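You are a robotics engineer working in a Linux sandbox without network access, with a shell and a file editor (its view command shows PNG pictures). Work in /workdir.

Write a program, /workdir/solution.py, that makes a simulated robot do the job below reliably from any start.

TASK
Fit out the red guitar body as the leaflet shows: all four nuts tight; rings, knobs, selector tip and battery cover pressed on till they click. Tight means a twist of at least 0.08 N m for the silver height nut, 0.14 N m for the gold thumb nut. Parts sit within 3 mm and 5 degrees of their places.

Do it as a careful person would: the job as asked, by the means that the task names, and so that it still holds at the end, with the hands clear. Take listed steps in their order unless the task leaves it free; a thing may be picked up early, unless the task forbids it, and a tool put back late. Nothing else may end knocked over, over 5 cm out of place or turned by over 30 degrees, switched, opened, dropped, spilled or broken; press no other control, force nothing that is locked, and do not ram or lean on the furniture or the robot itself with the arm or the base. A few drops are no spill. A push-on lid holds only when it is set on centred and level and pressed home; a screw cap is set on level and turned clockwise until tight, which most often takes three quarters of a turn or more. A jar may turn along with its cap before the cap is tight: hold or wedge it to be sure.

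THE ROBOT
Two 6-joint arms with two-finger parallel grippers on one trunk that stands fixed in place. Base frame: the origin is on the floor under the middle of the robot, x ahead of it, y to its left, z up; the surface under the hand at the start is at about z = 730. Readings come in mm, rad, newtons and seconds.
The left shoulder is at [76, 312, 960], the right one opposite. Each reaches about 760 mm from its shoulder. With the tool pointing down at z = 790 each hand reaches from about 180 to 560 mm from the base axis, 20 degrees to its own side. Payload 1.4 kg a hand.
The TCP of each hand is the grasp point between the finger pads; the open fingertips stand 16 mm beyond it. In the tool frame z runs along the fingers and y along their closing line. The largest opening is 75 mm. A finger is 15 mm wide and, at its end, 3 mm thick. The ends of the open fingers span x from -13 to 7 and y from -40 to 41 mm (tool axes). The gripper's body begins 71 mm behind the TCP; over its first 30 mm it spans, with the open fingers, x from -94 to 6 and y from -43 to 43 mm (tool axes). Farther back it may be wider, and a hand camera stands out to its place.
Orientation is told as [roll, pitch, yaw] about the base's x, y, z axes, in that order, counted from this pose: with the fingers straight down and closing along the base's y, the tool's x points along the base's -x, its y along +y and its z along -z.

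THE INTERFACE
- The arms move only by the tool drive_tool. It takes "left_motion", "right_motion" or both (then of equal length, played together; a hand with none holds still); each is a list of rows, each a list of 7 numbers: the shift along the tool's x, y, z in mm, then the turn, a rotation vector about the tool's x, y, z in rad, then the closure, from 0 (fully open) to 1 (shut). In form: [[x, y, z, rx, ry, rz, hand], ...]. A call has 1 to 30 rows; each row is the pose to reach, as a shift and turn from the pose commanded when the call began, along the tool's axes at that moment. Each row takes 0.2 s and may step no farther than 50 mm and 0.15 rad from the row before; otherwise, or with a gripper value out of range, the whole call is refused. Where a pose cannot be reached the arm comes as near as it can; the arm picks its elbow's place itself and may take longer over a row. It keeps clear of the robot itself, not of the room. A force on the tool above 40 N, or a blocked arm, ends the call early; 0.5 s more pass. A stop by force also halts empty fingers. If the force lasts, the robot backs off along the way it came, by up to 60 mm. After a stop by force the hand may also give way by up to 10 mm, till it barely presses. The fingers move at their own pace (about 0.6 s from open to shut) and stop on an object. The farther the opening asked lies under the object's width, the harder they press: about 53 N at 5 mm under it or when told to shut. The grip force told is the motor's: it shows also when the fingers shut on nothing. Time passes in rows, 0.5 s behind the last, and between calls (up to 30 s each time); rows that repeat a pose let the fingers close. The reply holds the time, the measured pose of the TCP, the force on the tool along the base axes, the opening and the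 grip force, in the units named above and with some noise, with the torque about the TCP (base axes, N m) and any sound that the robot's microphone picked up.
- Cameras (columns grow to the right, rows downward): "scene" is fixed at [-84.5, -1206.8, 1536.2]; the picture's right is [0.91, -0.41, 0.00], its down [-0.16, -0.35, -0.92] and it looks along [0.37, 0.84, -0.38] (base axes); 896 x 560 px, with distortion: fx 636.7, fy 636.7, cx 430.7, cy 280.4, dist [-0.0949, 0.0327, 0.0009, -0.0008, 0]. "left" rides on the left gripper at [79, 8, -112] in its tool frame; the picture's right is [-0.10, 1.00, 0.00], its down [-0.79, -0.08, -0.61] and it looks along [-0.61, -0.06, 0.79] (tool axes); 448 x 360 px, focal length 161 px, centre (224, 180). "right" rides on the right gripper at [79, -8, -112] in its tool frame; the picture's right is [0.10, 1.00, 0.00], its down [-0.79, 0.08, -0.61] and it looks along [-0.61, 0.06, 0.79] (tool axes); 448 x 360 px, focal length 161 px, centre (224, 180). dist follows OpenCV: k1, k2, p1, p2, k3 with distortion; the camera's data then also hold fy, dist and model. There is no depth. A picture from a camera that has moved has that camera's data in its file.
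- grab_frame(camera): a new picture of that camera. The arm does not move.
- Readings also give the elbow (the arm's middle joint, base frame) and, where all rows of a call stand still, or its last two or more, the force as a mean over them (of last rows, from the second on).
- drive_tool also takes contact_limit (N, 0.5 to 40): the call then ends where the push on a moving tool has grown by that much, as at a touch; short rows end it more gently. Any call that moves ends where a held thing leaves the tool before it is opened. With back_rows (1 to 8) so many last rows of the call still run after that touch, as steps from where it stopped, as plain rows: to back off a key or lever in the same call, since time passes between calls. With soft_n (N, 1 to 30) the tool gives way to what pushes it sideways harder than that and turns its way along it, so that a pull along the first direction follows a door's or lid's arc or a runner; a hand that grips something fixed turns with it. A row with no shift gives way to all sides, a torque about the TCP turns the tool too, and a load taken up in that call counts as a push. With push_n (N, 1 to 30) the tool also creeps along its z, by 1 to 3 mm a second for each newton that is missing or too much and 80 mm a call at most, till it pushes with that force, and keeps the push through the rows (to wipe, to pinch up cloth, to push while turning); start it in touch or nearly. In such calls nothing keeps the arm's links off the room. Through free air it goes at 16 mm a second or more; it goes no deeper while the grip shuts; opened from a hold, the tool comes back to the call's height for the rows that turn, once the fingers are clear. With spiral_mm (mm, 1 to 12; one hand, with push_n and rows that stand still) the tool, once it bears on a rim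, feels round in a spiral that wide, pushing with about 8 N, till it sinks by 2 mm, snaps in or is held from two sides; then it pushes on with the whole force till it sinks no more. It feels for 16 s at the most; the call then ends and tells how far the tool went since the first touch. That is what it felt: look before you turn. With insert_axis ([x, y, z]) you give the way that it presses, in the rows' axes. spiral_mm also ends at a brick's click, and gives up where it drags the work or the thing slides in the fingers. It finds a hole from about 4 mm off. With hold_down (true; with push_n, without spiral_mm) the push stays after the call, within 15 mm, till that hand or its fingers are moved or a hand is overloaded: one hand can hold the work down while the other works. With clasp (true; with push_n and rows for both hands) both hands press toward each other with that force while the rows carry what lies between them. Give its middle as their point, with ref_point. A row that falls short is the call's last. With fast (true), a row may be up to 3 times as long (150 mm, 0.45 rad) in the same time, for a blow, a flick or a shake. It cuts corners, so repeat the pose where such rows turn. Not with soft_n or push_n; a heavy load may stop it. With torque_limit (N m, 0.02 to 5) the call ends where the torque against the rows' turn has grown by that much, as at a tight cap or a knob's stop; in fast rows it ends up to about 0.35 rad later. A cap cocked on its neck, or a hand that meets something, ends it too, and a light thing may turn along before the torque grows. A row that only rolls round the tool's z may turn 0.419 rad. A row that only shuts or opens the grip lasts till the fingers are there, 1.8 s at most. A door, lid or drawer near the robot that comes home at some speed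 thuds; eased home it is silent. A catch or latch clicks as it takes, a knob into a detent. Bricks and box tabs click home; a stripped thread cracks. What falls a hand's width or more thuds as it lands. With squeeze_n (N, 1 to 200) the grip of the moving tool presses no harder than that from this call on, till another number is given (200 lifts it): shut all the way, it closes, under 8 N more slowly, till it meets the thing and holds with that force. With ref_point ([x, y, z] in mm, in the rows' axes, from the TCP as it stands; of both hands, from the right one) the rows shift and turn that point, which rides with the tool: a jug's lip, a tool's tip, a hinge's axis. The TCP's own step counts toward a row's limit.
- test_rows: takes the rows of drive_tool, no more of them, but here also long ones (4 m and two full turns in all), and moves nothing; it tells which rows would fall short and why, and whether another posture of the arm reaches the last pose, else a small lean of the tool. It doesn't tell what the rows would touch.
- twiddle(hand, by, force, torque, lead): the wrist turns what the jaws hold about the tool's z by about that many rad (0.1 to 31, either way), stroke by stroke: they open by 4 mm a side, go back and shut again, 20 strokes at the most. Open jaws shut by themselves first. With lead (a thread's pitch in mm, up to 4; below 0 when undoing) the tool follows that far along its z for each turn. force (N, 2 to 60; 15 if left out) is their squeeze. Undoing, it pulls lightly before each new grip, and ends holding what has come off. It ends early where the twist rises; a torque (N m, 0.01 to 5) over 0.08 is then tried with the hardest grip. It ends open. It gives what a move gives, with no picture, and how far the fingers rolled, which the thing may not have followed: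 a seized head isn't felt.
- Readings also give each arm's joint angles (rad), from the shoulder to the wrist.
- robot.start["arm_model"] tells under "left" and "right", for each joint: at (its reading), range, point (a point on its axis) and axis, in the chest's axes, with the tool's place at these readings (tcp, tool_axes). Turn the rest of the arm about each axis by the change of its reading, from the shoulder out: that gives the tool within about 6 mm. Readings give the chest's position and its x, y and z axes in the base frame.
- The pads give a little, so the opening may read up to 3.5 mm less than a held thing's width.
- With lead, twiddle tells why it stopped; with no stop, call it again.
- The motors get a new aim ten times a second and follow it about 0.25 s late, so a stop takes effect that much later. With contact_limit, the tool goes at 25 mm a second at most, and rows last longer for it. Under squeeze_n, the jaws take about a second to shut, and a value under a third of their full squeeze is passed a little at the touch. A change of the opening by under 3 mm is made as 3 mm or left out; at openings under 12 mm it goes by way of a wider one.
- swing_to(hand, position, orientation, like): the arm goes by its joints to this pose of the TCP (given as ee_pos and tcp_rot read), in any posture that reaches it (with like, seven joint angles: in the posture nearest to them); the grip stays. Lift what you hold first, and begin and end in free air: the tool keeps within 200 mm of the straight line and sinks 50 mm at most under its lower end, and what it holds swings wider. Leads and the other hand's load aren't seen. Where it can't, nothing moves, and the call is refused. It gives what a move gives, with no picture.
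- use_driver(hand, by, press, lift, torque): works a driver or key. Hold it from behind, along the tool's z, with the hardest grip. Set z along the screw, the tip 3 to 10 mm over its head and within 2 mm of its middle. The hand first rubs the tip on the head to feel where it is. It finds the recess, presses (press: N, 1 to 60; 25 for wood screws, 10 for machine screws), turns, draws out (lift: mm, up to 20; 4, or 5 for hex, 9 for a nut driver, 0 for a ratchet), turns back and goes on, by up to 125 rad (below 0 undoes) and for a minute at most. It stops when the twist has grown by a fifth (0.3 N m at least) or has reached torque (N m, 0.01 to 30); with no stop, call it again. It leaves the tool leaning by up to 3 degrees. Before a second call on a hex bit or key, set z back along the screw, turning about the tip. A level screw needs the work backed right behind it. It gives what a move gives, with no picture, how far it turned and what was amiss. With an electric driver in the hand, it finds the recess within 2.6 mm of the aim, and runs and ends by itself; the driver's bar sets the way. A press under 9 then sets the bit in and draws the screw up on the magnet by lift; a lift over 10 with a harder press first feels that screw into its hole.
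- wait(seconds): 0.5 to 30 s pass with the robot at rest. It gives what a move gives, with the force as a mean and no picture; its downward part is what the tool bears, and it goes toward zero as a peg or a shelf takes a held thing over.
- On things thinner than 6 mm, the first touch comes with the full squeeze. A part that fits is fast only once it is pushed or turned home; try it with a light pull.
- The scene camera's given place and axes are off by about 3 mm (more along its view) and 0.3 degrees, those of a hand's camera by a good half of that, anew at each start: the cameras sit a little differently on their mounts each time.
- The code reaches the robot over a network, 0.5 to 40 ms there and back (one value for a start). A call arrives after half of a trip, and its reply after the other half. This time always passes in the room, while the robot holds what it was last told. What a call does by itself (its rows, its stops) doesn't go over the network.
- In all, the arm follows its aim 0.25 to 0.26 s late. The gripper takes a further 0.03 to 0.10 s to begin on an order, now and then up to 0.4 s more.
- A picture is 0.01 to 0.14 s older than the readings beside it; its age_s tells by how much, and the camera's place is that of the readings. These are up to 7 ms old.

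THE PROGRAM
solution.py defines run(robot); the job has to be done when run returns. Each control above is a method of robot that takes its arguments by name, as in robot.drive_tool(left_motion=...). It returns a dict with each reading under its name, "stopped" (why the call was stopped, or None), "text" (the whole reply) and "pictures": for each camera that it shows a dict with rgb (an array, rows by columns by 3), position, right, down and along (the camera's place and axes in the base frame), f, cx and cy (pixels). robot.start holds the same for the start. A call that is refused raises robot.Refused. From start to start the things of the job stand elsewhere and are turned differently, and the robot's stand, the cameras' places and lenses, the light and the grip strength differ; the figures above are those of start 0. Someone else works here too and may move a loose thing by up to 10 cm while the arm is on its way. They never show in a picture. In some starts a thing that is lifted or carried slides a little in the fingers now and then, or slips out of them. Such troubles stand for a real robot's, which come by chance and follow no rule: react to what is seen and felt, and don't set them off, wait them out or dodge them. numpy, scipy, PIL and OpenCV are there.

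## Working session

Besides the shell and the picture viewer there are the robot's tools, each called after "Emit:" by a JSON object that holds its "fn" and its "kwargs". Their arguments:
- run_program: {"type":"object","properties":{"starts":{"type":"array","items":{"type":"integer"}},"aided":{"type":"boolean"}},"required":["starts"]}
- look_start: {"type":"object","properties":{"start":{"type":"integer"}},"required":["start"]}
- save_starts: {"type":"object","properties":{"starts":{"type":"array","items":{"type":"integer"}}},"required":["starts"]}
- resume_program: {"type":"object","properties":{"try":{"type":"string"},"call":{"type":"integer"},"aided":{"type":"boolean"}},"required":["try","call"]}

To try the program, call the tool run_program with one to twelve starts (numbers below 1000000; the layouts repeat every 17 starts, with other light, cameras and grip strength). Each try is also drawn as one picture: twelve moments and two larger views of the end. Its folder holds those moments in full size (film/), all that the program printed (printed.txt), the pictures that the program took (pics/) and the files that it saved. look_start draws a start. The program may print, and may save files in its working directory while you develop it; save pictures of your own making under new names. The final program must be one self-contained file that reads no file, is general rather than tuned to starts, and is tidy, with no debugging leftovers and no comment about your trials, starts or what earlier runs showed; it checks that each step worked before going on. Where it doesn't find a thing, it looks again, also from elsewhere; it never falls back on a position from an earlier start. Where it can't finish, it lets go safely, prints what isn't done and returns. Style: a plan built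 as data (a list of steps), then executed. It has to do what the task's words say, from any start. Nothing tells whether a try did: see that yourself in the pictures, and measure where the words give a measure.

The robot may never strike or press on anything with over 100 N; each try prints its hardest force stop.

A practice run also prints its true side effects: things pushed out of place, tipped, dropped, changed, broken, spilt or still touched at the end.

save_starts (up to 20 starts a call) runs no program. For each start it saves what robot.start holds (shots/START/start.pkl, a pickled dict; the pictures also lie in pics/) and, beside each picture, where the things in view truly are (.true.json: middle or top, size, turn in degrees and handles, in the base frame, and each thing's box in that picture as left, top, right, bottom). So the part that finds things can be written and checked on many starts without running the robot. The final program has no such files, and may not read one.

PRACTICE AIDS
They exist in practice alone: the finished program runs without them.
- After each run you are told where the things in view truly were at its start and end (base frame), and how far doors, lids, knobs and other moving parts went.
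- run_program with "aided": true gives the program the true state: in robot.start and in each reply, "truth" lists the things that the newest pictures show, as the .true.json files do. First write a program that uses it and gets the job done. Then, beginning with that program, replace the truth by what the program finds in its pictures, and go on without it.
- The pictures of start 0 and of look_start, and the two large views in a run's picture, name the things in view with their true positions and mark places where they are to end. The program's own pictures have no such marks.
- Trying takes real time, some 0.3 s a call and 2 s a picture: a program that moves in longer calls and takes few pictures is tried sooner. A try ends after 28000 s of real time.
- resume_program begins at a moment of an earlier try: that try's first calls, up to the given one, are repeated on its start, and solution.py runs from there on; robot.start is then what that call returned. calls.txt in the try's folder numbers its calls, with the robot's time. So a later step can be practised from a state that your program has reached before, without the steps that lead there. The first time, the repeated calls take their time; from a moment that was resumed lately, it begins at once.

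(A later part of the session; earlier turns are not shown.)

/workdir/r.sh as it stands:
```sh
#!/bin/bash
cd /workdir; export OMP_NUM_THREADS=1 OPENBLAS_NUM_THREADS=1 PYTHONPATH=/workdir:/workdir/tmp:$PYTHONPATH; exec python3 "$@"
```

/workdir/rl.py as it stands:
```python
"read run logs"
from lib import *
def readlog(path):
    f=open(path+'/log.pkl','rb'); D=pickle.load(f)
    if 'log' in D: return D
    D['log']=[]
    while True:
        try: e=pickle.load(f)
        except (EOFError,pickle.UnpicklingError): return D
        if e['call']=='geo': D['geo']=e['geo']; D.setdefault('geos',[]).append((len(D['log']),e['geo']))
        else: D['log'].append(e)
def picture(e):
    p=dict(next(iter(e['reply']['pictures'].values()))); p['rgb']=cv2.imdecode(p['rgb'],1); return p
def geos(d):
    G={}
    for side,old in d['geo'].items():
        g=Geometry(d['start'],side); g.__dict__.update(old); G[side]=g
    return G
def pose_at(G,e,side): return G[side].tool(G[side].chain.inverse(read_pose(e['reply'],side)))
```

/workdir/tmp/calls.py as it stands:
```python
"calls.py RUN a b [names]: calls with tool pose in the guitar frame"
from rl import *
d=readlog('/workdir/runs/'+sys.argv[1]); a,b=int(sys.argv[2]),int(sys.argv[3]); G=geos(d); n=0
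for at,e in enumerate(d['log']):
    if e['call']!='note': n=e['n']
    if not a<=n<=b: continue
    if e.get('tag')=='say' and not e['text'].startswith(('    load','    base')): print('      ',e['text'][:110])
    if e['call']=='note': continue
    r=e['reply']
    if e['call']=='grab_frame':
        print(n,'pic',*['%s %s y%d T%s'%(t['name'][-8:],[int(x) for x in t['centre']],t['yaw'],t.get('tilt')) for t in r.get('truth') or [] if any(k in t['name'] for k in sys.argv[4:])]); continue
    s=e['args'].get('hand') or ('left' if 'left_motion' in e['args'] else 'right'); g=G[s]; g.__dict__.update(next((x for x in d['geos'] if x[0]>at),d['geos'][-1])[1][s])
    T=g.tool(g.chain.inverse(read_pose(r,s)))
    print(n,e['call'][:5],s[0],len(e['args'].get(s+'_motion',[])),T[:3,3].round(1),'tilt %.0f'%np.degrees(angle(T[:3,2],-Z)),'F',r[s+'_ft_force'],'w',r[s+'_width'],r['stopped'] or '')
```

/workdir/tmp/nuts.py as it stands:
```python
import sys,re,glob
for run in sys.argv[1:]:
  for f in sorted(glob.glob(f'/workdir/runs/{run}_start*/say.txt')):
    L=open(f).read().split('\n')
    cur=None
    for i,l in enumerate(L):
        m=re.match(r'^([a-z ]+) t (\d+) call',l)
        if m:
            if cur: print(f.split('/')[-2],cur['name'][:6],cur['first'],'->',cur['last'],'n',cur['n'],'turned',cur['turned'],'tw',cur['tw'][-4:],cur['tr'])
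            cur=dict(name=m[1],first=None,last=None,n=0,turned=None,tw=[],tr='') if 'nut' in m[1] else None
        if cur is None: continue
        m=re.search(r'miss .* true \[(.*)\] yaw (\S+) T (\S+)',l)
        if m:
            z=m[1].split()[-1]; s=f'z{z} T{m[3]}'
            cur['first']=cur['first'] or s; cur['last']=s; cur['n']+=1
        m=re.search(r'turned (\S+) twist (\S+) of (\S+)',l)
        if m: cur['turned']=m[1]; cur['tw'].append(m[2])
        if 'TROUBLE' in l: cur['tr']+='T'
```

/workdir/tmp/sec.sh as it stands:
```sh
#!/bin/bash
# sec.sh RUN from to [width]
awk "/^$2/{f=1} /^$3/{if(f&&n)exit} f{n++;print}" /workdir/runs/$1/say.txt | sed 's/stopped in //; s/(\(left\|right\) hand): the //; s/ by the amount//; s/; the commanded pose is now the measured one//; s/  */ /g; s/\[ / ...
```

```bash
cd /workdir; tail -3 tmp/e6_lean7.txt | cut -c1-200; grep -H "fingers blocked\|TROUBLE\|stopped\|popped" runs/036_*/say.txt | grep -v "start213.*no room" | cut -c6-190; python3 tmp/nuts.py 036 | cut -c1-200
```

```text
036_start205/say.txt:  TROUBLE the hand was stopped | stopped in row 6 (left hand): the held thing left the tool; the commanded pose is now the measured one
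036_start205/say.txt:    heard: snap | stops so far: 1 | stopped in row 6 (left hand)
036_start205/say.txt:    press 20 stopped heard: snap | stops so far: 1 | stopped in row 6 (left hand): the arm was blocked; the commanded pose is now the measured one
036_start206/say.txt:    press 20 stopped stops so far: 1 | stopped in row 6 (left hand): the arm was blocked; the commanded pose is now the measured one
036_start206/say.txt:  TROUBLE the knob did not lie between the fingers as planned | 
036_start207/say.txt:  TROUBLE the hand was stopped | stopped in row 5 (left hand): the held thing left the tool; the commanded pose is now the measured one
036_start207/say.txt:  TROUBLE the hand was stopped | stopped in row 7 (right hand): the held thing left the tool; the commanded pose is now the measured one
036_start209/say.txt:  TROUBLE the arm was stopped on its way | left hand out of reach, approached as far as the arm can: row 13 (row 13: the arm would meet the robot's body; short by 5
036_start213/say.txt:  TROUBLE the arm was stopped on its way | stopped in row 6 (right hand): the held thing left the tool; the commanded pose is now the measured one
036_start215/say.txt:    heard: snap | stops so far: 1 | stopped in row 6 (left hand)
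036_start215/say.txt:    press 26 stopped heard: snap | stops so far: 1 | stopped in row 6 (left hand): the arm was blocked; the commanded pose is now the measured one
036_start204 height z11. T0 -> z6. T0 n 22 turned 6.09 tw ['0.23', '0.65', '0.08', '0.56'] 
036_start204 height z11. T0 -> z6. T0 n 13 turned 6.06 tw ['0.26', '0.20', '0.09', '0.70'] 
036_start204 thumb  z28. T0 -> z22. T0 n 22 turned 6.09 tw ['0.13', '0.20', '0.34', '0.51'] 
036_start204 thumb  z28. T0 -> z22. T0 n 14 turned 6.13 tw ['0.12', '0.22', '0.35', '0.53'] 
036_start205 height z11. T0 -> z6. T0 n 25 turned 6.03 tw ['0.25', '0.25', '0.64', '0.36'] 
036_start205 height z11. T0 -> z6. T0 n 20 turned 6.06 tw ['0.18', '0.23', '0.41', '0.40'] 
036_start205 thumb  z28. T0 -> z22. T0 n 23 turned 6.30 tw ['0.51', '0.21', '0.25', '0.50'] 
036_start205 thumb  z28. T0 -> z22. T0 n 20 turned 6.30 tw ['0.26', '0.31', '0.64', '0.53'] 
036_start206 height z11. T0 -> z6. T0 n 26 turned 6.06 tw ['0.21', '0.22', '0.74', '0.75'] 
036_start206 height z11. T180 -> z6. T180 n 18 turned 6.06 tw ['0.19', '0.23', '0.58', '0.59'] 
036_start206 thumb  z28. T0 -> z22. T0 n 26 turned 6.16 tw ['0.20', '0.33', '0.57', '0.72'] 
036_start206 thumb  z28. T0 -> z22. T0 n 13 turned 6.03 tw ['0.11', '0.14', '0.35', '0.55'] 
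036_start207 height z11. T0 -> z6. T0 n 22 turned 6.02 tw ['0.13', '0.18', '0.41', '0.49'] 
036_start207 height z11. T0 -> z6. T0 n 13 turned 6.00 tw ['0.13', '0.20', '0.30', '0.33'] 
036_start207 thumb  z28. T0 -> z22. T0 n 22 turned 6.12 tw ['0.12', '0.20', '0.40', '0.62'] 
036_start207 thumb  z28. T0 -> z22. T0 n 14 turned 6.06 tw ['0.11', '0.16', '0.36', '0.39'] 
036_start209 height z11. T0 -> z6. T0 n 22 turned 6.09 tw ['0.17', '0.21', '0.32', '0.47'] 
036_start209 height z11. T0 -> z6. T0 n 13 turned 6.00 tw ['0.11', '0.20', '0.62', '0.26'] 
036_start209 thumb  z28. T0 -> z22. T0 n 22 turned 6.12 tw ['0.21', '0.35', '-0.02', '0.44'] 
036_start209 thumb  z28. T0 -> z22. T0 n 14 turned 6.06 tw ['0.11', '0.16', '0.41', '0.39'] T
036_start212 height z11. T0 -> z6. T0 n 25 turned 6.03 tw ['0.19', '0.25', '0.59', '0.40'] 
036_start212 height z11. T0 -> z6. T0 n 15 turned 6.13 tw ['0.22', '0.25', '0.63', '0.49'] 
036_start212 thumb  z28. T0 -> z22. T0 n 26 turned 6.13 tw ['0.15', '0.21', '0.45', '0.46'] 
036_start212 thumb  z28. T0 -> z22. T0 n 14 turned 6.25 tw ['0.19', '0.26', '0.30', '0.34'] 
036_start213 height z11. T0 -> z6. T0 n 14 turned 6.06 tw ['0.24', '0.23', '0.57', '0.58'] 
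036_start213 height z11. T0 -> z6. T0 n 13 turned 6.03 tw ['0.14', '0.18', '0.53', '0.51'] 
036_start213 thumb  z28. T0 -> z22. T0 n 14 turned 6.13 tw ['0.12', '0.17', '0.31', '0.46'] 
036_start213 thumb  z28. T0 -> z22. T0 n 14 turned 6.06 tw ['0.13', '0.27', '0.44', '0.45'] 
036_start215 height z11. T0 -> z6. T0 n 26 turned 6.13 tw ['0.20', '0.66', '0.03', '0.61'] 
036_start215 height z13. T0 -> z6. T0 n 20 turned 6.16 tw ['-0.01', '0.22', '0.66', '0.43'] 
036_start215 thumb  z28. T0 -> z22. T0 n 23 turned 6.52 tw ['0.25', '0.33', '0.34', '0.70'] 
036_start215 thumb  z28. T0 -> z22. T0 n 20 turned 6.25 tw ['0.29', '0.31', '0.56', '0.38'] 
036_start216 height z11. T0 -> z6. T0 n 13 turned 6.00 tw ['0.12', '0.21', '0.44', '0.38'] 
036_start216 height z11. T0 -> z6. T0 n 14 turned 6.10 tw ['0.16', '0.23', '0.65', '0.44'] 
036_start216 thumb  z28. T0 -> z22. T0 n 14 turned 6.22 tw ['0.25', '0.48', '0.32', '0.69'] 
036_start216 thumb  z28. T0 -> z22. T0 n 14 turned 6.25 tw ['0.25', '0.30', '0.66', '0.53'] 
036_start217 height z11. T0 -> z6. T0 n 13 turned 6.10 tw ['0.41', '0.17', '0.09', '0.63'] 
036_start217 height z11. T0 -> z6. T0 n 14 turned 6.13 tw ['0.20', '0.54', '0.23', '0.57'] 
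036_start217 thumb  z28. T0 -> z22. T0 n 14 turned 6.32 tw ['0.35', '0.29', '0.08', '0.48'] 
036_start217 thumb  z28. T0 -> z22. T0 n 14 turned 6.29 tw ['0.23', '0.27', '0.45', '0.55'] 
036_start218 height z11. T0 -> z6. T0 n 20 turned 6.06 tw ['-0.01', '0.22', '0.37', '0.37'] 
036_start218 height z11. T180 -> z6. T180 n 13 turned 6.03 tw ['0.18', '0.23', '0.68', '0.49'] 
036_start218 thumb  z28. T0 -> z22. T0 n 18 turned 6.25 tw ['0.31', '0.35', '0.11', '0.41'] 
036_start218 thumb  z28. T0 -> z22. T0 n 14 turned 6.32 tw ['0.64', '0.17', '0.20', '0.61'] 
036_start220 height z11. T0 -> z6. T0 n 20 turned 6.06 tw ['0.20', '0.22', '0.52', '0.55'] 
036_start220 height z11. T0 -> z6. T0 n 14 turned 6.19 tw ['0.73', '0.25', '0.24', '0.72'] 
036_start220 thumb  z28. T0 -> z22. T0 n 20 turned 6.16 tw ['0.32', '0.52', '-0.01', '0.58'] 
036_start220 thumb  z28. T0 -> z22. T0 n 14 turned 6.13 tw ['0.22', '0.42', '-0.04', '0.40'] 
```

```bash
cd /workdir; timeout 500 ./r.sh tmp/ex2.py 035 2>&1 | tail -15 | cut -c1-200; cat tmp/e6.py
```

```text
start200 [1988] selector [ 139. -138.  -27.] T 0 err 13.6 T0 
start200 [1988, 1991] selector [ 139. -138.  -27.] T 0 err 13.6 T0 not shown
start200 [1991] selector [ 139. -138.  -27.] T 0 err 13.2 T0 
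start200 [2004] selector [ 139. -138.  -27.] T 0 err 10.3 T10 
start200 [2004, 2007] selector [ 139. -138.  -27.] T 0 err 13.3 T0 
start200 [2019] selector [ 139. -138.  -27.] T 0 err 12.1 T0 
start200 [2019, 2022] selector [ 139. -138.  -27.] T 0 err 12.2 T0 
start202 [1233] battery [  -1. -148.  -28.] T 0 err 2.0 T7 
035_start202 battery cover no truth True
035_start202 battery cover no truth True
035_start202 battery cover no truth True
035_start202 battery cover no truth True
035_start202 battery cover no truth True
start202 [1405] selector tip [ 225. -113.  -27.] T 0 err 0.8 T166 
{'height nut': (60, 3), 'tailpiece': (31, 0), 'bridge': (24, 0), 'thumb nut': (65, 1), 'silver pickup': (54, 19), 'black pickup': (47, 0), 'ring': (76, 2), 'battery': (89, 29), 'selector': (44, 12), '
"e6.py SET : locate anew"
from ex2 import *
R=[]; t0=time.time()
for c in cases(sys.argv[1],[k.replace('_',' ') for k in sys.argv[2:]]):
    kind=c['K']; pose=locate(kind,c['vs'],Ground(c['others']),c['spot']); b=err(c,pose)
    like=np.array([Likeness(kind,[v],pose[:3,3]).of(pose) for v in c['vs']]); edges=np.array([fit([v], kind.shape, pose, spread(0.5, 0.01), (2,)).score for v in c['vs']])
    R.append((bad(c,b),min(b[0],6),len(c['vs'])>1))
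    if bad(c,b): print(c['run'][9:],[v.n for v in c['vs']],c['kind'],'T',b[3],'err %.1f T%.0f'%(b[0],b[2]),like.round(2),edges.round(2))
R=np.array(R); print(len(R),'bad',R[:,0].sum(),'multi bad',R[R[:,2]>0,0].sum(),'mean',R[:,1].mean(),'s/case',(time.time()-t0)/len(R))
```

```bash
cd /workdir; tail -3 tmp/e6_lean7.txt | cut -c1-200; sed -n 1,40p tmp/ex2.py | cut -c1-220; ./r.sh - <<'EOF'
from rl import *
d=readlog('/workdir/runs/036_start218')
for e in d['log']:
    if 'reply' in e and e['reply'].get('stopped'): print(e['n'],e['call'],e['reply']['stopped'][:150],e['reply']['left_ft_force'],e['reply']['right_ft_force'])
EOF
```

```text
"ex2.py RUN : gather the examine cases of a run -> data/ex2_RUN.pkl ; cases() yields them"
from rl import *
import collections,os
NAMES = {'black guitar pickup': 'black pickup', 'silver guitar pickup': 'silver pickup', 'silver guitar bridge': 'bridge', 'gold tailpiece': 'tailpiece', 'silver control plate': 'control plate', 'pickup selector': 'selec
KN={k.name:k for k in KINDS}
def gather(run):
    out=[];P={}
    for path in sorted(glob.glob(f'/workdir/runs/{run}_start*')):
        d=readlog(path); name=path.split('/')[-1]; b=d['geo']['left']['body']
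        B=frame([1.35,.9,0])@inv(frame([467+50*round((b[0,3]-467)/50),42+50*round((b[1,3]-42)/50),778],rot(-np.pi/2*Z)))
        pics={};width={}
        for e in d['log']:
            for s in ('left','right'):
                if 'reply' in e and s+'_width' in e['reply']: width[s]=e['reply'][s+'_width']
            if e['call']=='grab_frame': pics[e['n']]=(e,width[e['args']['camera']])
            if e.get('tag')=='examine':
                ts=[(apply(B,t['centre']),t) for t in pics[e['views'][-1][0]][0]['reply'].get('truth') or [] if NAMES.get(t['name'])==e['kind']]
                p,t=min(ts,key=lambda a:np.linalg.norm(a[0]-e['spot'])) if ts else (None,None)
                for n,_,_ in e['views']: P[name,n]=(next(iter(pics[n][0]['reply']['pictures'].values())),pics[n][1])
                out.append(dict(run=name,kind=e['kind'],spot=e['spot'],pose=e['pose'],shown=e['shown'],views=e['views'],parts=e['parts'],true=p,t=t))
    pickle.dump((out,P),open(f'/workdir/data/ex2_{run}.pkl','wb')); print(run,len(out))
def cases(run,kinds=None):
    out,P=pickle.load(open(f'/workdir/data/ex2_{run}.pkl','rb')); cache={}
    for c in out:
        if kinds and c['kind'] not in kinds: continue
        vs=[]
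        for n,pose,tool in c['views']:
            key=(c['run'],n)
            if key not in cache:
                if len(cache)>12: cache.pop(next(iter(cache)))
                p=dict(P[key][0]); p['rgb']=cv2.imdecode(p['rgb'],1)
                v=View(p,pose,[(s,tool@l) for s,l in hand_pieces(P[key][1])]); v.tool=tool; v.n=n; cache[key]=v
            vs.append(cache[key])
        c=dict(c); c['vs']=vs; c['K']=KN[c['kind']]; c['others']=[Part(KN[n],p,fitted=True) for n,p in c['parts']]
        yield c
def err(c,pose):
    T=np.degrees(angle(pose[:3,2],Z)); t=c['t'].get('tilt') or 0
    return np.linalg.norm(pose[:3,3]-c['true']),min(abs(T-t),abs(180-T-t) if 'nut' in c['kind'] or c['K'] is BATTERY else 999),T,t
def bad(c,e): return e[0]>3.3 or e[1]*c['K'].radius/57>3
if __name__=='__main__':
140 drive_tool stopped in row 1 (left hand): the force on the tool passed its limit at 40 N (the readings are from after the stop); the commanded pose is now the mea [7.1, -1.7, 1.8] [0.0, -0.5, -0.2]
```

```bash
cd /workdir; ./r.sh tmp/calls.py 036_start218 132 146 | cut -c1-170; cat tmp/e6_lean7.txt | tail -3 | cut -c1-200; timeout 400 ./r.sh tmp/e6.py 035 silver_pickup | tail -22 | cut -c1-200
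```

```text
132 drive l 14 [-77.   37.9  52.7] tilt 15 F [-3.3, 0.7, -1.8] w 17.3 
133 drive l 7 [-76.5  36.6  38.9] tilt 15 F [-9.1, 2.5, 0.6] w 17.3 
134 drive l 12 [-77.1  37.1  29.1] tilt 15 F [-8.7, 2.8, 0.9] w 17.3 
         dab 3 aim [-1.  -0.2] top 18.5 landed [-0.1 -0.1 14.1] now [-0.5  0.4  4.3]
135 drive l 11 [-76.8  37.4  29.7] tilt 15 F [4.3, -1.8, 1.9] w 17.3 
         sink left 4.2 z 30.3 F [4.3, -1.8, 1.9] w 17.3
136 drive l 12 [-76.8  36.9  28.9] tilt 15 F [-1.5, 1.4, 3.9] w 17.3 
         sink left 4.6 z 30.7 F [-1.5, 1.4, 3.9] w 17.3
137 drive l 12 [-76.9  36.8  28.2] tilt 15 F [-9.3, 3.2, 6.0] w 17.3 
         sink left 4.6 z 30.7 F [-9.3, 3.2, 6.0] w 17.3
138 drive l 12 [-77.4  37.   27.7] tilt 15 F [-4.7, 3.3, 9.8] w 17.3 
         sink left 4.5 z 30.6 F [-4.7, 3.3, 9.8] w 17.3
139 drive l 12 [-77.   36.5  27.2] tilt 15 F [-6.8, 2.9, 11.1] w 17.3 
140 drive l 1 [-79.7  36.1  18.7] tilt 14 F [7.1, -1.7, 1.8] w 22.2 stopped in row 1 (left hand): the force on the tool passed its limit at 40 N (the readings are from af
141 swing l 0 [-79.9  36.4  19. ] tilt 14 F [-0.5, 0.1, 0.1] w 22.2 
142 drive l 1 [-80.   33.6  19.6] tilt 15 F [-0.3, 0.7, 1.6] w 36.2 
143 drive l 8 [-81.1  34.3  66.5] tilt 15 F [-0.3, -0.5, -2.2] w 36.3 
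144 pic
         inspect 0.66/0.72 found 29/30 like 0.70 off [ 0.3  0.2 -0.1  0.   0.   0. ] true [-79.6  36.9  11. ] yaw 16.
145 drive l 16 [-74.7  34.1  67.1] tilt 29 F [-2.2, 2.4, -0.4] w 32.3 
146 swing l 0 [-75.1  34.2  67.2] tilt 29 F [-1.0, 0.9, 0.4] w 32.3 
         strokes left tilt 30 turn 120
194 [1097] silver pickup T 180 err 0.6 T0 [-0.14] [0.53]
194 [1161, 1165] silver pickup T 180 err 0.7 T0 [-0.14  0.52] [0.62 0.45]
194 [1165] silver pickup T 180 err 1.3 T0 [0.6] [0.45]
194 [1169] silver pickup T 180 err 6.7 T90 [-0.19] [0.5]
194 [1294] silver pickup T 180 err 7.2 T90 [-0.25] [0.5]
194 [1358] silver pickup T 180 err 7.7 T79 [0.21] [0.56]
194 [1483] silver pickup T 180 err 7.6 T79 [0.13] [0.57]
194 [1547] silver pickup T 180 err 7.1 T90 [-0.19] [0.5]
194 [1680] silver pickup T 180 err 7.1 T90 [-0.03] [0.48]
194 [1744] silver pickup T 180 err 7.5 T90 [-0.15] [0.49]
194 [1872] silver pickup T 180 err 6.9 T90 [0.02] [0.48]
194 [1936] silver pickup T 180 err 7.6 T90 [-0.15] [0.51]
194 [2001] silver pickup T 180 err 6.9 T79 [0.26] [0.55]
194 [2126] silver pickup T 180 err 6.9 T90 [-0.02] [0.48]
194 [2190] silver pickup T 180 err 7.6 T90 [-0.18] [0.45]
194 [2254, 2257] silver pickup T 180 err 0.7 T0 [-0.2   0.22] [0.6  0.38]
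194 [2257] silver pickup T 180 err 1.6 T0 [0.34] [0.46]
198 [1080] silver pickup T 22 err 3.8 T21 [1.1] [0.74]
54 bad 18.0 multi bad 2.0 mean 2.042596439729851 s/case 1.4857258929146662
```

```bash
cd /workdir; tmp/sec.sh 035_start194 "^silver pickup" "^black pickup" 130 | grep -v "load\|base" | head -60; ./r.sh tmp/pv.py 035_start194 "silver pickup" $(tmp/sec.sh 035_start194 "^silver pickup" "^black pickup" 130 | grep "put at" | head -1 | sed 's/.*put at \[\([^]]*\)\].*/\1/') 70 18; for r in $(ls runs | grep -E "03._start(75|92|109|126|143|160|177)$"); do echo $r; tmp/sec.sh $r "^silver pickup" "^black pickup" 130 | grep "seen\|put at" | head -5; done
```

```text
silver pickup t 2338 call 1056 real 1655 cpu 159
 seen [0.58] [0.8] [-452. -104.5 -29.3] T90 err [0.7 -0.4 -0.3] trueT 90
 plan 18.7 take 4.1 onward 5.7 stops 112
 seen [0.56, 0.63] [0.79, 0.56] [-452.2 -104.8 -29.3] T90 err [0.5 -0.7 -0.3] trueT 90
 left tilt 45 final False opening 75 miss [1.8 0. -1.9]
 width 72.2 of 70.0
 put at [-348. -114. -36.] tilt 45 slant 0 lift 0.0 miss [-0.5 -0.2 -0.8]
 seen [-0.11] [0.51] [-354.4 -116.6 -17.3] T90 err [-3.8 0.5 5.7] trueT 180
 searching for the silver pickup
 seen [-0.15] [0.84] [-350.4 -117.4 -23.4] T180 err [0.3 -0.3 -0.4] trueT 180
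 plan 43.0 take 1.1 onward 5.7 stops 112
 seen [-0.31, 0.04] [0.5, 0.48] [-354.9 -115.8 -17.3] T90 err [-4.3 1.3 5.7] trueT 180
 seen [0.01] [0.37] [-359. -102.9 -17.3] T90 err [-8.3 14.2 5.7] trueT 180
 seen [-0.19] [0.5] [-355.5 -117.1 -17.3] T90 err [-4.8 -0. 5.7] trueT 180
 searching for the silver pickup
 searching for the silver pickup
 seen [-0.24] [0.5] [-355.2 -116.8 -17.3] T90 err [-4.6 0.3 5.7] trueT 180
 TROUBLE no way was found to take the silver pickup | 
 searching for the silver pickup
 seen [-0.19] [0.47] [-347.9 -114.1 -17.3] T90 err [2.7 3. 5.7] trueT 180
 searching for the silver pickup
 searching for the silver pickup
 seen [-0.27] [0.46] [-348.2 -114.1 -17.3] T90 err [2.5 3. 5.7] trueT 180
 searching for the silver pickup
 seen [-0.14] [0.5] [-354. -116.3 -17.3] T90 err [-3.4 0.8 5.7] trueT 180
 searching for the silver pickup
 TROUBLE no way was found to take the silver pickup | 
 searching for the silver pickup
 seen [-0.21] [0.48] [-347.9 -114. -17.3] T90 err [2.8 3.1 5.7] trueT 180
 searching for the silver pickup
 seen [-0.13] [0.51] [-354.1 -116.1 -17.3] T90 err [-3.5 1. 5.7] trueT 180
 searching for the silver pickup
 seen [-0.3] [0.61] [-350.9 -117.4 -23. ] T0 err [-0.3 -0.3 0. ] trueT 180
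 searching for the silver pickup
 seen [-0.19] [0.48] [-348.1 -114. -17.3] T90 err [2.5 3.1 5.7] trueT 180
 searching for the silver pickup
 seen [-0.14] [0.5] [-355.5 -116.8 -17.3] T90 err [-4.8 0.3 5.7] trueT 180
 TROUBLE no way was found to take the silver pickup | 
 searching for the silver pickup
 seen [-0.18] [0.46] [-347.8 -114. -17.3] T90 err [2.9 3.1 5.7] trueT 180
 searching for the silver pickup
 searching for the silver pickup
 seen [-0.13] [0.47] [-349. -113.8 -16.4] T80 err [1.6 3.3 6.6] trueT 180
 searching for the silver pickup
 seen [-0.17] [0.45] [-354.9 -116.6 -17.3] T90 err [-4.3 0.5 5.7] trueT 180
 searching for the silver pickup
 seen [-0.19] [0.82] [-350.6 -117.3 -23.4] T180 err [0. -0.2 -0.4] trueT 180
 plan 33.8 take 1.1 onward 5.7 stops 112
 seen [-0.19, -0.21] [0.83, 0.47] [-350.6 -117.2 -23.4] T180 err [0.1 -0.1 -0.4] trueT 180
 seen [-0.0] [0.53] [-354. -114. -17.3] T90 err [-3.3 3.1 5.7] trueT 180
 left tilt 37 final False opening 75 miss [0.3 -0.4 -1.4]
 width 69.6 of 70.0
 put at [-234. -114. -36.] tilt 50 slant -0 lift 0.0 miss [-0.5 -0.3 0.6]
 seen [0.07] [0.7] [-235.6 -113.5 -17.8] T84 err [2. -1.4 -0.8] trueT 90
 plan 24.0 take 4.0 onward 5.7 stops 112
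 seen [-0.05, -0.27] [0.7, 0.7] [-238. -113.5 -17.3] T90 err [-0.3 -1.4 -0.3] trueT 90
 plan 24.1 take 4.0 onward 5.7 stops 112
 left tilt 23 final False opening 75 miss [0.7 -0.6 -0.6]
 width 69.6 of 70.0
 put at [-348. -114. -36.] tilt 61 slant 6 lift 0.0 miss [0. -0.3 0.7]
030_start126
 seen [0.05] [0.84] [-452. -104.5 -29.3] T90 err [0.6 -0.4 -0.3] trueT 90
 seen [-0.07, 0.37] [0.72, 0.67] [-453.1 -104.8 -29.3] T90 err [-0.5 -0.7 -0.3] trueT 90
 seen [0.05, 0.18, -0.08] [0.85, 0.49, 0.82] [-452.3 -104.8 -29.3] T90 err [0.4 -0.7 -0.3] trueT 90
 seen [0.41, -0.26, 0.65] [0.69, 0.59, 0.64] [-453.7 -104.4 -29.3] T90 err [-1.1 -0.3 -0.3] trueT 90
 seen [-0.24] [0.72] [-452.4 -105.2 -29.3] T90 err [0.3 -1.1 -0.3] trueT 90
031_start143
 seen [0.16] [0.8] [-450.6 -103.5 -29.3] T90 err [2.1 0.6 -0.3] trueT 90
 seen [0.17, 0.05] [0.8, 0.74] [-450.6 -103.5 -29.3] T90 err [2. 0.6 -0.3] trueT 90
 put at [-348. -114. -36.] tilt 61 slant 6 lift 0.0 miss [0.6 -1. -1. ]
 seen [1.26] [0.76] [-350.1 -116.6 -23. ] T0 err [-0.4 -0.5 0. ] trueT 0
 seen [1.25, 0.82] [0.76, 0.61] [-350.1 -116.8 -23. ] T0 err [-0.5 -0.7 0. ] trueT 0
032_start160
 seen [0.3] [0.74] [-452.3 -103.8 -29.3] T90 err [0.3 0.3 -0.3] trueT 90
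 seen [0.27, -0.41] [0.73, 0.53] [-452.1 -104.5 -29.3] T90 err [0.5 -0.4 -0.3] trueT 90
 put at [-348. -114. -36.] tilt 46 slant 0 lift 0.0 miss [-1.5 -0.1 0.2]
 seen [0.07] [0.68] [-350. -113.4 -23.4] T180 err [-0.3 0.7 -0.4] trueT 180
 seen [0.04, -0.22] [0.68, 0.59] [-349.4 -113.7 -23.4] T180 err [0.2 0.4 -0.4] trueT 180
```

View /workdir/tmp/a.png

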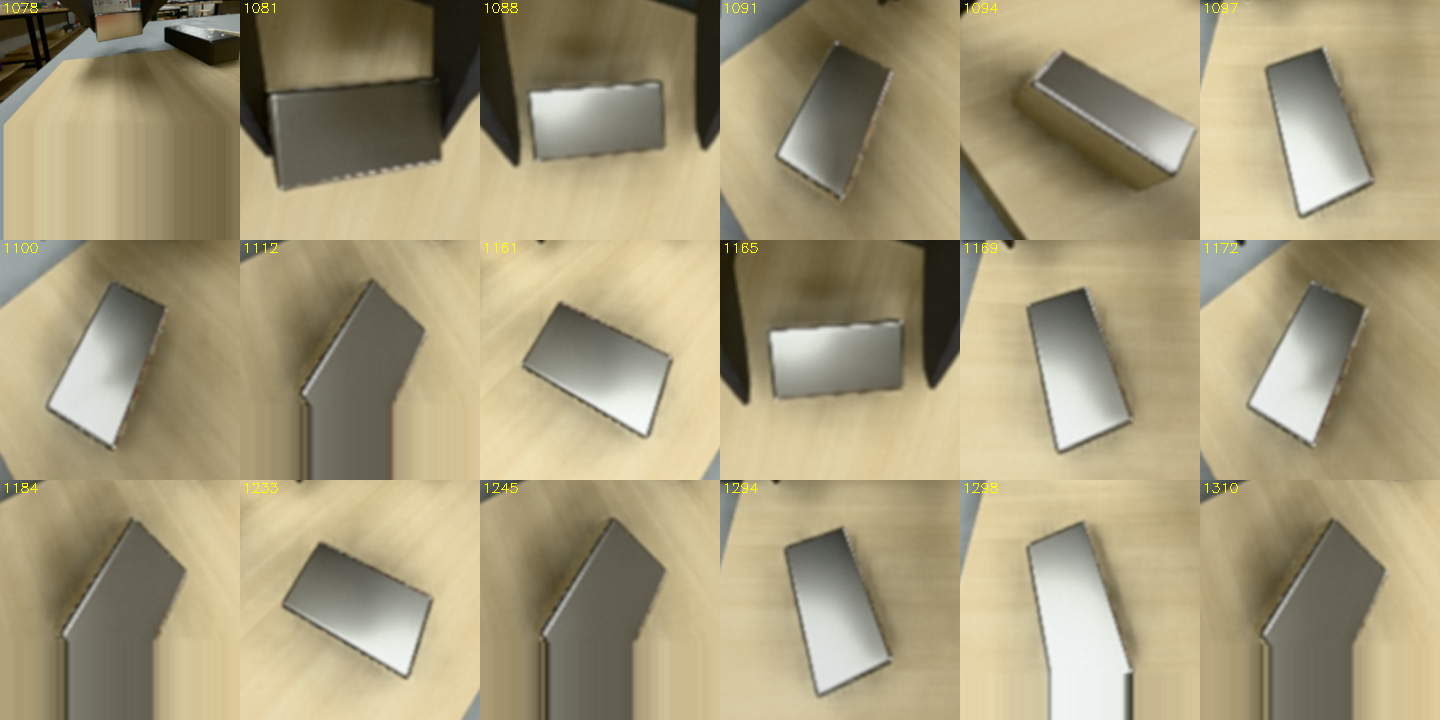

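```bash
cd /workdir; cat dev/60_see.py; cat label6.py; grep -n -A8 "def pickup_shape" dev/20_shapes.py
```

```text
# ---------------------------------------------------------------- recognising and locating the parts

NET_WIDTHS = (20, 32, 40, 40)
NET_DOWN, NET_UP = (1, 2, 2, 1), (0, 1, 1)  # the residual layers at each level


def recognise(rgb):
    """Label a picture at half its size with a small U-shaped convolutional net.

    The channels are the chance of each kind of part, that of any part, and how far up
    its own axis (0 to 1) the part's visible surface is.
    """
    stream = io.BytesIO(zlib.decompress(base64.b85decode("".join(NET_WEIGHTS.split()))))

    def layer(x, n, size=1):
        scale, bias = np.frombuffer(stream.read(4 * n), "<f2").reshape(2, n).astype(np.float32)
        weights = np.frombuffer(stream.read(size * size * x.shape[2] * n), np.int8).reshape(size, size, -1, n) * scale
        padded = np.pad(x, [(size // 2,) * 2] * 2 + [(0, 0)])
        return bias + sum(padded[i:i + len(x), j:j + x.shape[1]] @ weights[i, j] for i, j in np.ndindex(size, size))

    def residual(x, times):
        for _ in range(times):
            x = x + np.maximum(layer(x, x.shape[2], 3), 0)
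        return x

    x = np.sqrt(np.pad(rgb, [(0, -n % 16) for n in rgb.shape[:2]] + [(0, 0)], "edge") / np.float32(255)) * 4 - 2.4
    levels = []
    for n, times in zip(NET_WIDTHS, NET_DOWN):
        x = np.concatenate([x[i::2, j::2] for i, j in np.ndindex(2, 2)], 2)
        x = residual(np.maximum(layer(x, n, 1 if levels else 3), 0), times)
        levels.append(x)
    for skip, times in zip(levels[-2::-1], NET_UP):
        x = residual(skip + layer(x, skip.shape[2]).repeat(2, 0).repeat(2, 1), times)
    x = layer(x, len(KINDS) + 2)[:rgb.shape[0] // 2, :rgb.shape[1] // 2]
    odds = np.exp(x[..., :-1] - x[..., :-1].max(2, keepdims=True))
    chance = odds[..., 1:] / odds.sum(2, keepdims=True)
    return np.dstack([chance, chance.sum(2), x[..., -1]])


class Chart:
    """How strongly each kind of part has been seen on each spot of the bench; near and new pictures count most."""

    CELL = 4.0

    def __init__(self, ground, body):
        axes = [np.arange(a, a + n * ground.CELL, self.CELL) for a, n in zip(ground.CORNER, ground.SIZE)]
        self.xy = np.stack(np.meshgrid(*axes), -1)
        self.height = ground.height(self.xy)
        on_table = ((self.xy > TABLE.min(0)) & (self.xy < TABLE.max(0))).all(2)
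        self.bench = on_table & (self.height < 1) & (self.xy @ body[0, :2] + body[0, 3] > TRUNK_CORNER[0] + 50)
        self.seen = np.zeros((*self.height.shape, len(KINDS)), np.float32)
        self.weight = np.zeros(self.height.shape, np.float32)

    def add(self, view, screens):
        points = np.dstack([self.xy, self.height + 7])
        distance = np.linalg.norm(points - view.eye, axis=2)
        ok = self.bench & (distance < np.minimum(480, 2.8 * (view.eye[2] - self.height)))
        ok[ok] = view.shows(points[ok], 4, screens)
        weight = (200 / distance[ok]) ** 4
        self.weight[ok] = np.minimum(self.weight[ok], 0.6) + weight
        i, j = np.clip(view.project(points[ok])[0] / 2, 0, view.size / 2 - 1).astype(int).T
        self.seen[ok] += (weight / self.weight[ok])[:, None] * (view.labels[j, i, :len(KINDS)] - self.seen[ok])

    def forget(self, kind, place, radius):
        near = np.linalg.norm(self.xy - place[:2], axis=2) < radius
        self.seen[near, KINDS.index(kind)], self.weight[near] = 0, np.minimum(self.weight[near], 0.1)

    def expect(self, part):
        """Enter a part that has just been set down."""
        near = np.linalg.norm(self.xy - part.place[:2], axis=2) < np.sqrt(part.kind.area / np.pi)
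        self.seen[near], self.weight[near] = np.eye(len(KINDS))[KINDS.index(part.kind)], 0.6

    def spots(self, kind, taken, n):
        """The n likeliest places of this kind, away from those that are taken."""
        sigma = 0.5 * kind.radius + 3
        mass = cv2.GaussianBlur(self.seen[..., KINDS.index(kind)], (0, 0), sigma / self.CELL)
        mass *= 2 * np.pi * (sigma ** 2 + 0.25 * kind.radius ** 2) / kind.area
        found = []
        for i in range(len(taken) + n):
            peak = np.unravel_index(mass.argmax(), mass.shape)
            spot = taken[i][:2] if i < len(taken) else self.xy[peak]
            if i >= len(taken) and mass[peak] > 0.1:
                found.append(np.r_[spot, self.height[peak]])
            mass[np.linalg.norm(self.xy - spot, axis=2) < kind.radius + 14] = 0
        return found


class Likeness:
    """How well a part at given poses matches some pictures: their labels (up to 1) and their edges (as much again)."""

    def __init__(self, kind, views, place):
        self.kind, self.looks = kind, []
        z = kind.skin[:, 2]
        self.level = (z - kind.bottom) / (kind.top - kind.bottom) if kind.gold is None else z > kind.gold
        for view in views:
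            labels = view.labels
            own, other = labels[..., KINDS.index(kind)], labels[..., -2] - labels[..., KINDS.index(kind)]
            uv = np.stack(np.meshgrid(*[np.arange(0.5, n, 2) for n in view.size]), -1)
            middle, depth = view.project(place)
            near = np.linalg.norm(uv - middle, axis=2) < (1.5 * kind.radius + 30) * view.f / depth
            rays, clear = view.rays(uv[near]), np.zeros(own.shape, np.float32)
            beyond = view.eye + rays * ((place[2] + 1 - view.eye[2]) / np.minimum(rays[:, 2], -0.05))[:, None]
            clear[near] = view.shows(beyond, 0, FIXTURES[:1], kind.shape)
            gain = 2 * own + other - 1
            if kind.gold is None:
                cue = own * (not kind.two_sided), labels[..., -1]
            else:
                cue = (own + other) * clear, view.gold
            labels = np.dstack([np.where(clear > 0, gain, 0.6 * np.maximum(gain, 0)), *cue, clear])
            self.looks.append((view, labels, np.linalg.norm(view.eye - place) ** -2))

    def __call__(self, R, p, blur=None):
        total = sum(weight * (self.filling(view, labels, R, p) + (self.edges(view, labels, R, p, blur) if blur else 0))
                    for view, labels, weight in self.looks)
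        return total / sum(weight for _, _, weight in self.looks)

    def of(self, pose):
        return self(pose[None, :3, :3], pose[None, :3, 3], 0.5)[0]

    def filling(self, view, labels, R, p):
        kind = self.kind
        points = kind.skin @ R.transpose(0, 2, 1) + p[:, None]
        area = np.maximum((unit(view.eye - p)[:, None] @ R)[:, 0] @ kind.facing.T, 0) / kind.area
        uv = view.project(points)[0]
        gain, trust, level, _ = sample(labels, uv / 2 - 0.25).transpose(2, 0, 1)
        area *= in_sight(view, points, uv)
        return (area * (gain - 1.2 * trust * np.abs(level - self.level))).sum(1)

    def edges(self, view, labels, R, p, blur):
        eye = ((view.eye - p)[:, None] @ R)[:, 0]
        e = self.kind.shape.edges
        seen = self.kind.edge_sights[(unit(eye) @ SIGHTS.T).argmax(1)]
        sight = unit(eye[:, None] - e[:, :3])
        f1, f2 = (sight * e[:, 6:9]).sum(-1), (sight * e[:, 9:12]).sum(-1)
        seen = seen & np.where(e[:, 12] > 0, f1 * f2 < 0, np.maximum(f1, f2) > 0.12)
        i, j = np.nonzero(seen)
        points = (R[i] @ e[j, :3, None])[..., 0] + p[i]
        uv = view.project(points)[0]
        along = view.project(points + 0.1 * (R[i] @ e[j, 3:6, None])[..., 0])[0] - uv
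        weight = e[j, 13] * np.linalg.norm(along, axis=1) * in_sight(view, points, uv)
        weight *= sample_list(labels, uv / 2 - 0.25)[:, 3]
        xx, xy, yy = sample_list(view.slopes(blur), uv).T
        dx, dy = unit(along).T
        across = xx * dy * dy - 2 * xy * dx * dy + yy * dx * dx
        lengthwise = xx * dx * dx + 2 * xy * dx * dy + yy * dy * dy
        found = np.sqrt(np.maximum(across - 0.5 * lengthwise, 0))
        usual = self.kind.edge_length * view.f / np.linalg.norm(view.eye - p, axis=1) * 0.1
        return 2 * np.bincount(i, weight * (found - 0.3), len(R)) / usual


def gilding(kind, view, pose):
    """The share of a part's visible surface that has the colour of gold."""
    points = apply(pose, kind.skin)
    area = np.maximum(kind.facing @ (unit(view.eye - pose[:3, 3]) @ pose[:3, :3]), 0) * view.shows(points)
    return area @ sample_list(view.gold, view.project(points)[0] / 2 - 0.25)[:, 0] / (area.sum() + 1e-3)


def sample_list(image, uv):
    if not len(uv):
        return np.zeros((0, image.shape[2]))
    padded = np.pad(uv, [(0, -len(uv) % 256), (0, 0)])
    return sample(image, padded.reshape(-1, 256, 2)).reshape(len(padded), -1)[:len(uv)]


def in_sight(view, points, uv):
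    """Which of these points lie in the picture and not behind the board's edge."""
    share = np.clip((BOARD_Z - BODY_Z - points[..., 2:]) / (view.eye[2] - points[..., 2:]), 0, 1)
    crossing = points[..., :2] + share * (view.eye[:2] - points[..., :2])
    behind = (share[..., 0] > 0.005) & ((crossing > BOARD.min(0)) & (crossing < BOARD.max(0))).all(-1)
    return ((uv > 0) & (uv < view.size)).all(-1) & ~behind


def evolve(value, R, p, shifts, turns, blurs, size=60):
    """A random search for the best pose: from these poses, along these shifts and turns, in ever smaller steps."""
    for i, blur in enumerate(blurs):
        best, scale = np.argsort(-value(R, p, blur))[np.arange(size) % 5], 0.72 ** i * (np.arange(size) >= 5)[:, None]
        shift, turn = (scale * RANDOM.normal(size=(size, len(ways))) @ np.array(ways) for ways in (shifts, turns))
        R, p = Rotation.from_rotvec(turn).as_matrix() @ R[best], p[best] + shift
    values = value(R, p, blurs[-1])
    return frame(p[values.argmax()], R[values.argmax()])


def locate(kind, views, ground, spot, leaning=True):
    """The pose of a part near a spot that the pictures show best: flat, or leaning on something."""
    likeness = Likeness(kind, views, spot)
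    feet = np.vstack([kind.corners, kind.skin[::3]])

    def gaps(R, p):
        points = feet @ R.transpose(0, 2, 1) + p[:, None]
        return points[..., 2] - ground.floor(points[..., :2])

    def standing(R, p, blur):
        p[:, 2] -= gaps(R, p).min(1)
        return likeness(R, p, blur)

    def free(R, p, blur):
        gap = gaps(R, p)
        return likeness(R, p, blur) - 0.04 * np.maximum(gap.min(1), 0) + 0.4 * np.minimum(gap + 0.5, 0).mean(1)

    def rated(pose, unlikely=0.0):
        R, p = pose[None, :3, :3], pose[None, :3, 3]
        gap = gaps(R, p)[0]
        borne = apply(pose, feet[gap < max(gap.min(), 0) + 1.5])[:, :2].astype(np.float32)
        tipping = -cv2.pointPolygonTest(cv2.convexHull(borne), pose[:2, 3].tolist(), True)
        return free(R, p, 0.5)[0] - np.clip(0.03 * (tipping - 1), 0, 0.25) - unlikely, pose

    def leant(pose, slants):
        """The best pose near one that is turned by these shares of the likely slant about its own axes."""
        turns = pose[:3, :3].T / np.maximum(kind.levers, 17)[:, None]
        R = Rotation.from_rotvec(17 * slants @ turns).as_matrix() @ pose[:3, :3]
        p = pose[:3, 3] + RANDOM.normal(size=(len(R), 3)) * 3
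        pose = evolve(free, R, p, 2 * np.eye(3), 4 * turns, (None, None, 1.2, 1.2, 1.2))
        pose = fit(views, kind.shape, pose, spread([2, 2, 1.2], 0.15), (3, 2, 2)).pose
        slant = min(angle(pose[:3, :3] @ up, Z) for up in kind.lies)
        return [rated(pose, 0.06)] if slant * kind.radius > 2.5 else []

    def best(n):
        return [pose for _, pose in sorted(found, key=lambda entry: -entry[0])[:n]]

    found = []
    for up in (up for up in kind.lies if up[2] >= 0 or not kind.plain):
        for quarter in range(1 if kind.round and abs(up[2]) == 1 else 2 if kind.turns == 2 else 4):
            R = np.array([rot(yaw * Z) @ turn_onto(up, Z) for yaw in (quarter + np.arange(200) / 200) * np.pi / 2])
            p = spot + RANDOM.normal(size=(len(R), 3)) * (5 + 0.1 * kind.radius)
            blurs = (None, None, None, 1.2, 1.2, 0.5, 0.5, 0.5)
            found.append(rated(evolve(standing, R, p, 3 * np.eye(3), [0.25 * Z], blurs)))
    for pose in best(2 * leaning):
        for axis, side in itertools.product(np.eye(3)[np.argsort(np.abs(pose[2, :3]))[:2]], (-1, 1)):
            shares = RANDOM.uniform(0.15, 1, (300, 1))
            found += leant(pose, shares * (side * axis + RANDOM.normal(size=(300, 3)) * 0.35))
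    for pose in best(3 * leaning):
        found += leant(pose, RANDOM.normal(size=(300, 3)) * 0.25)
    pose = best(1)[0]
    if kind.turns > 1:
        return pose
    return max((pose, pose @ frame(R=rot(np.pi * Z))),
               key=lambda T: fit(views, kind.shape, T, spread(1, 0.015), (3, 2)).found)
"per-pixel labels for every picture of logged aided runs: label4.py RUN... -> data/set_RUN.pkl"
from label3 import *
SHIFT=frame([1.35,.9,0]); POSES=pickle.load(open('/workdir/data/poses.pkl','rb'))
for k in POSES:
    if k[0]==7 and 'knob' in k[1] and k[6]>80: POSES[k]=POSES[k]@frame(R=rot(np.pi*X))
def true_pose(t,L):
    "pose in the est. frame, and whether the lean's direction is known"
    T=SHIFT@pose_of(t,L); k=canon(POSES,key(L,t))
    if (t['tilt'] or 0)<4 or t['tilt']>176: return T,True
    if POSES.get(k) is not None: return frame(T[:3,3],POSES[k][:3,:3]),True
    return T,False
HOLES=np.zeros((300,400),np.uint8)
for sh in POCKETS.values(): cv2.fillPoly(HOLES,[(sh.edges[:,:2]+[200,150]).round().astype(np.int32)],1)
def render(v,parts,unsure):
    cls=np.zeros(v.size[::-1],np.uint8); up=cls.copy(); depth=np.full(cls.shape,np.inf)
    for kind,T in parts:
        c=cast(v,kind.shape,T)
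        if c is None: continue
        box,d,p=c
        for sh,S in [*v.screens[:2],(BODY,np.eye(4)),(SLAB,np.eye(4))]:
            _,e,hit=cast(v,sh,S,box)
            if sh is BODY: e=np.where(HOLES[np.clip(hit[...,1]+150,0,299).astype(int),np.clip(hit[...,0]+200,0,399).astype(int)]>0,np.inf,e)
            d=np.where(e<d-(0 if sh in FINGERS.values() else 1.5),np.inf,d)
        m=d<depth[box]; depth[box][m]=d[m]; cls[box][m]=ORDER.index(kind)+1
        cls[box][m&(cast(v,*v.screens[2],box)[1]<d)]=255
        z=abs(p[...,2])/kind.top if kind.two_sided else (p[...,2]-kind.bottom)/(kind.top-kind.bottom)
        up[box][m]=(np.clip(z,0,1)*255)[m]
    for kind,T in unsure:
        uv,d=v.project(T[:3,3]); r=np.linalg.norm(kind.corners,axis=1).max()*v.f/d*(1+.5*np.linalg.norm(uv-v.centre)/v.f)
        if d>15 and r<300 and abs(uv).max()<2000: cls[(cv2.circle(np.zeros_like(cls),tuple(uv.astype(int).tolist()),int(r+2),1,-1)>0)&(cls==0)]=255
    return cls,up
def label(run,every=1):
    L=int(run.split('start')[1])%17; d=readlog(run); G=geos(d); out=[]; kept=[]; todo=[]; last={}; width={}; low=0; pose={}; snaps=d.get('geos',[])
    pics=[e for e in d['log'] if e['call']=='grab_frame']; examined={n for e in d['log'] if e.get('tag')=='examine' for n,_,_ in e['views']}
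    for e in pics[::-1]:
        for name in NAMES:
            ts=[t for t in things(e) if t['name']==name]
            last[name]=(ts+[t for t in last.get(name,[]) if all(np.linalg.norm(np.subtract(t['centre'],u['centre']))>8 for u in ts)])[:COUNT[NAMES[name]]]
    for at,e in enumerate(d['log']):
        while snaps and (snaps[0][0]<at or at==0):
            if at: snaps=snaps[1:]
            if snaps:
                for side in G: G[side].__dict__.update(snaps[0][1][side])
            if not at: break
        for side in G:
            if 'reply' in e and side+'_width' in e['reply']: width[side]=e['reply'][side+'_width']; pose[side]=read_pose(e['reply'],side)
        if e['call']!='grab_frame' or e['args']['camera'] not in G: continue
        side=e['args']['camera']; g=G[side]
        if len(g.errors)==17: g.errors=np.r_[g.errors,0,0,0]; g.cov=np.pad(g.cov,(0,3))
        pass; pic=picture(e); parts=[]; unsure=[]; open_=[]
        q=g.chain.inverse(pose[side]); T=g.tool(q)
        for name,kind in NAMES.items():
            ts=[t for t in things(e) if t['name']==name]
            last[name]=(ts+[t for t in last[name] if all(np.linalg.norm(np.subtract(t['centre'],u['centre']))>8 for u in ts)])[:COUNT[kind]]
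            for i,t in enumerate(last[name]):
                P,known=true_pose(t,L)
                (parts if known and i<len(ts) else unsure).append((kind,P))
                if not known and i<len(ts): open_.append((kind,P,t))
        if any(np.linalg.norm(twist_to(T,K)*[1,1,1,80,80,80])<14 for K in kept[-40:]): continue
        cam=T@g.mount; odd=any(np.linalg.norm(P[:3,3]-cam[:3,3])<300 and angle(P[:3,3]-cam[:3,3],cam[:3,2])<.85 and np.linalg.norm(P[:3,3]-T[:3,3])>60 for _,P,_ in open_)
        if e['n'] not in examined and RANDOM.random()>(.8 if odd else .12): continue
        v=View(pic,T@g.mount,[(sh,T@l) for sh,l in hand_pieces(width.get(side,75))]); v.tool=T; own=list(v.screens)
        model=[(s,np.eye(4)) for s in POCKETS.values()]+BOARD_MARKS+[(k.shape,P) for k,P in parts if P[2,3]<-15 and P[2,2]>.998]
        v.screens+=[(k.shape,P) for k,P in parts+unsure if P[2,3]>=-15]
        r=fit([v],model,np.eye(4),g.doubt(q,0)+spread(1,.002),(5,3,2)); v.screens=own
        if r.score<.42: low+=1; continue
        v.move(inv(r.pose)); kept.append(T)
        for i,(kind,P) in enumerate(parts):
            if np.linalg.norm(P[:3,3]-v.eye)<220:
                f=fit([v],kind.shape,P,spread(.5,[.02,.02,.01]),(3,2),screens=[(BODY,np.eye(4))]+[(k.shape,Q) for k,Q in parts if Q is not P and np.linalg.norm(Q[:3,3]-P[:3,3])<60])
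                if f.score>.5: parts[i]=(kind,f.pose)
        todo.append((v,parts,unsure,open_,pic,e,side,width.get(side,75)))
    groups={}
    for v,_,_,open_,*_ in todo:
        for kind,P,t in open_:
            if v.shows(P[None,:3,3],15,FIXTURES)[0]: groups.setdefault(canon(groups,key(L,t)),(kind,t,[]))[2].append(v)
    solved={}
    for k,(kind,t,vs) in groups.items():
        p=(SHIFT@pose_of(t,L))[:3,3]; vs=[v for v in sorted(vs,key=lambda v:np.linalg.norm(v.eye-p))[:5] if np.linalg.norm(v.eye-p)<300]
        if len(vs)<2 or kind.plain: continue
        rs=[fit(vs,kind.shape,SHIFT@pose_of(t,L,phi),spread(.7,.08),(3,2)) for phi in np.arange(24)*np.pi/12]
        r=max(rs,key=lambda r:r.score); other=max([o.score for o in rs if o.pose[:2,2]@r.pose[:2,2]<0],default=0)
        print('\n  ',k,len(vs),'%.2f/%.2f'%(r.score,other),end='')
        if r.score>.42 and r.score>other+.05: solved[k]=r.pose
    for v,parts,unsure,open_,pic,e,side,w in todo:
        for kind,P,t in open_:
            k=canon(solved,key(L,t))
            if k in solved: unsure=[u for u in unsure if u[1] is not P]; parts.append((kind,solved[k]))
        cls,up=render(v,parts,unsure)
        uv=[v.project(P[:3,3])[0] for kind,P in parts if v.shows(P[None,:3,3],-3)[0]]
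        c=cls[::2,::2]; p=np.dstack([1-v.labels[...,-2],v.labels[...,:-2]]); wrong=cv2.erode(((c<255)&(p.argmax(2)!=c)).astype(np.uint8),np.ones((2,2))).sum()
        out.append(dict(weight=float(1+min(wrong/25,4)),png=cv2.imencode('.jpg',pic['rgb'],[cv2.IMWRITE_JPEG_QUALITY,98,cv2.IMWRITE_JPEG_SAMPLING_FACTOR,cv2.IMWRITE_JPEG_SAMPLING_FACTOR_444])[1],lab=cv2.imencode('.png',np.dstack([cls,up,up*0]))[1],spots=np.array(uv).reshape(-1,2),parts=[(k.name,P) for k,P in parts],camera=v.pose,tool=v.tool,width=w,f=pic['f'],cx=pic['cx'],cy=pic['cy'],n=e['n']))
    pickle.dump(out[::every],open('data/set_'+run.split('/')[-1]+'.pkl','wb')); print(run[5:],len(out),'low',low,'w %.1f'%np.mean([o['weight'] for o in out]),end='; ',flush=True)
if __name__=='__main__':
    for run in sys.argv[1:]: label(run,int(os.environ.get('EVERY',1)))
8:def pickup_shape():
9-    side = rectangle(37.3, 69.1, corner=2)
10-    shape = Shape().solid((side, -11), (side, 11.6), (rectangle(35.3, 67.1, corner=1), 12.6))
11-    shape.prism(rectangle(34, 66), -13, -11, weight=0).mark(rectangle(36.3, 68.1), 12.7, weight=0.5)
12-    for x in (-9, 9):
13-        for y in (np.arange(6) - 2.5) * 10.2:
14-            shape.mark(circle(2.5, x, y, 6), 13.6, weight=0.6)
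15-    return shape
16-
```

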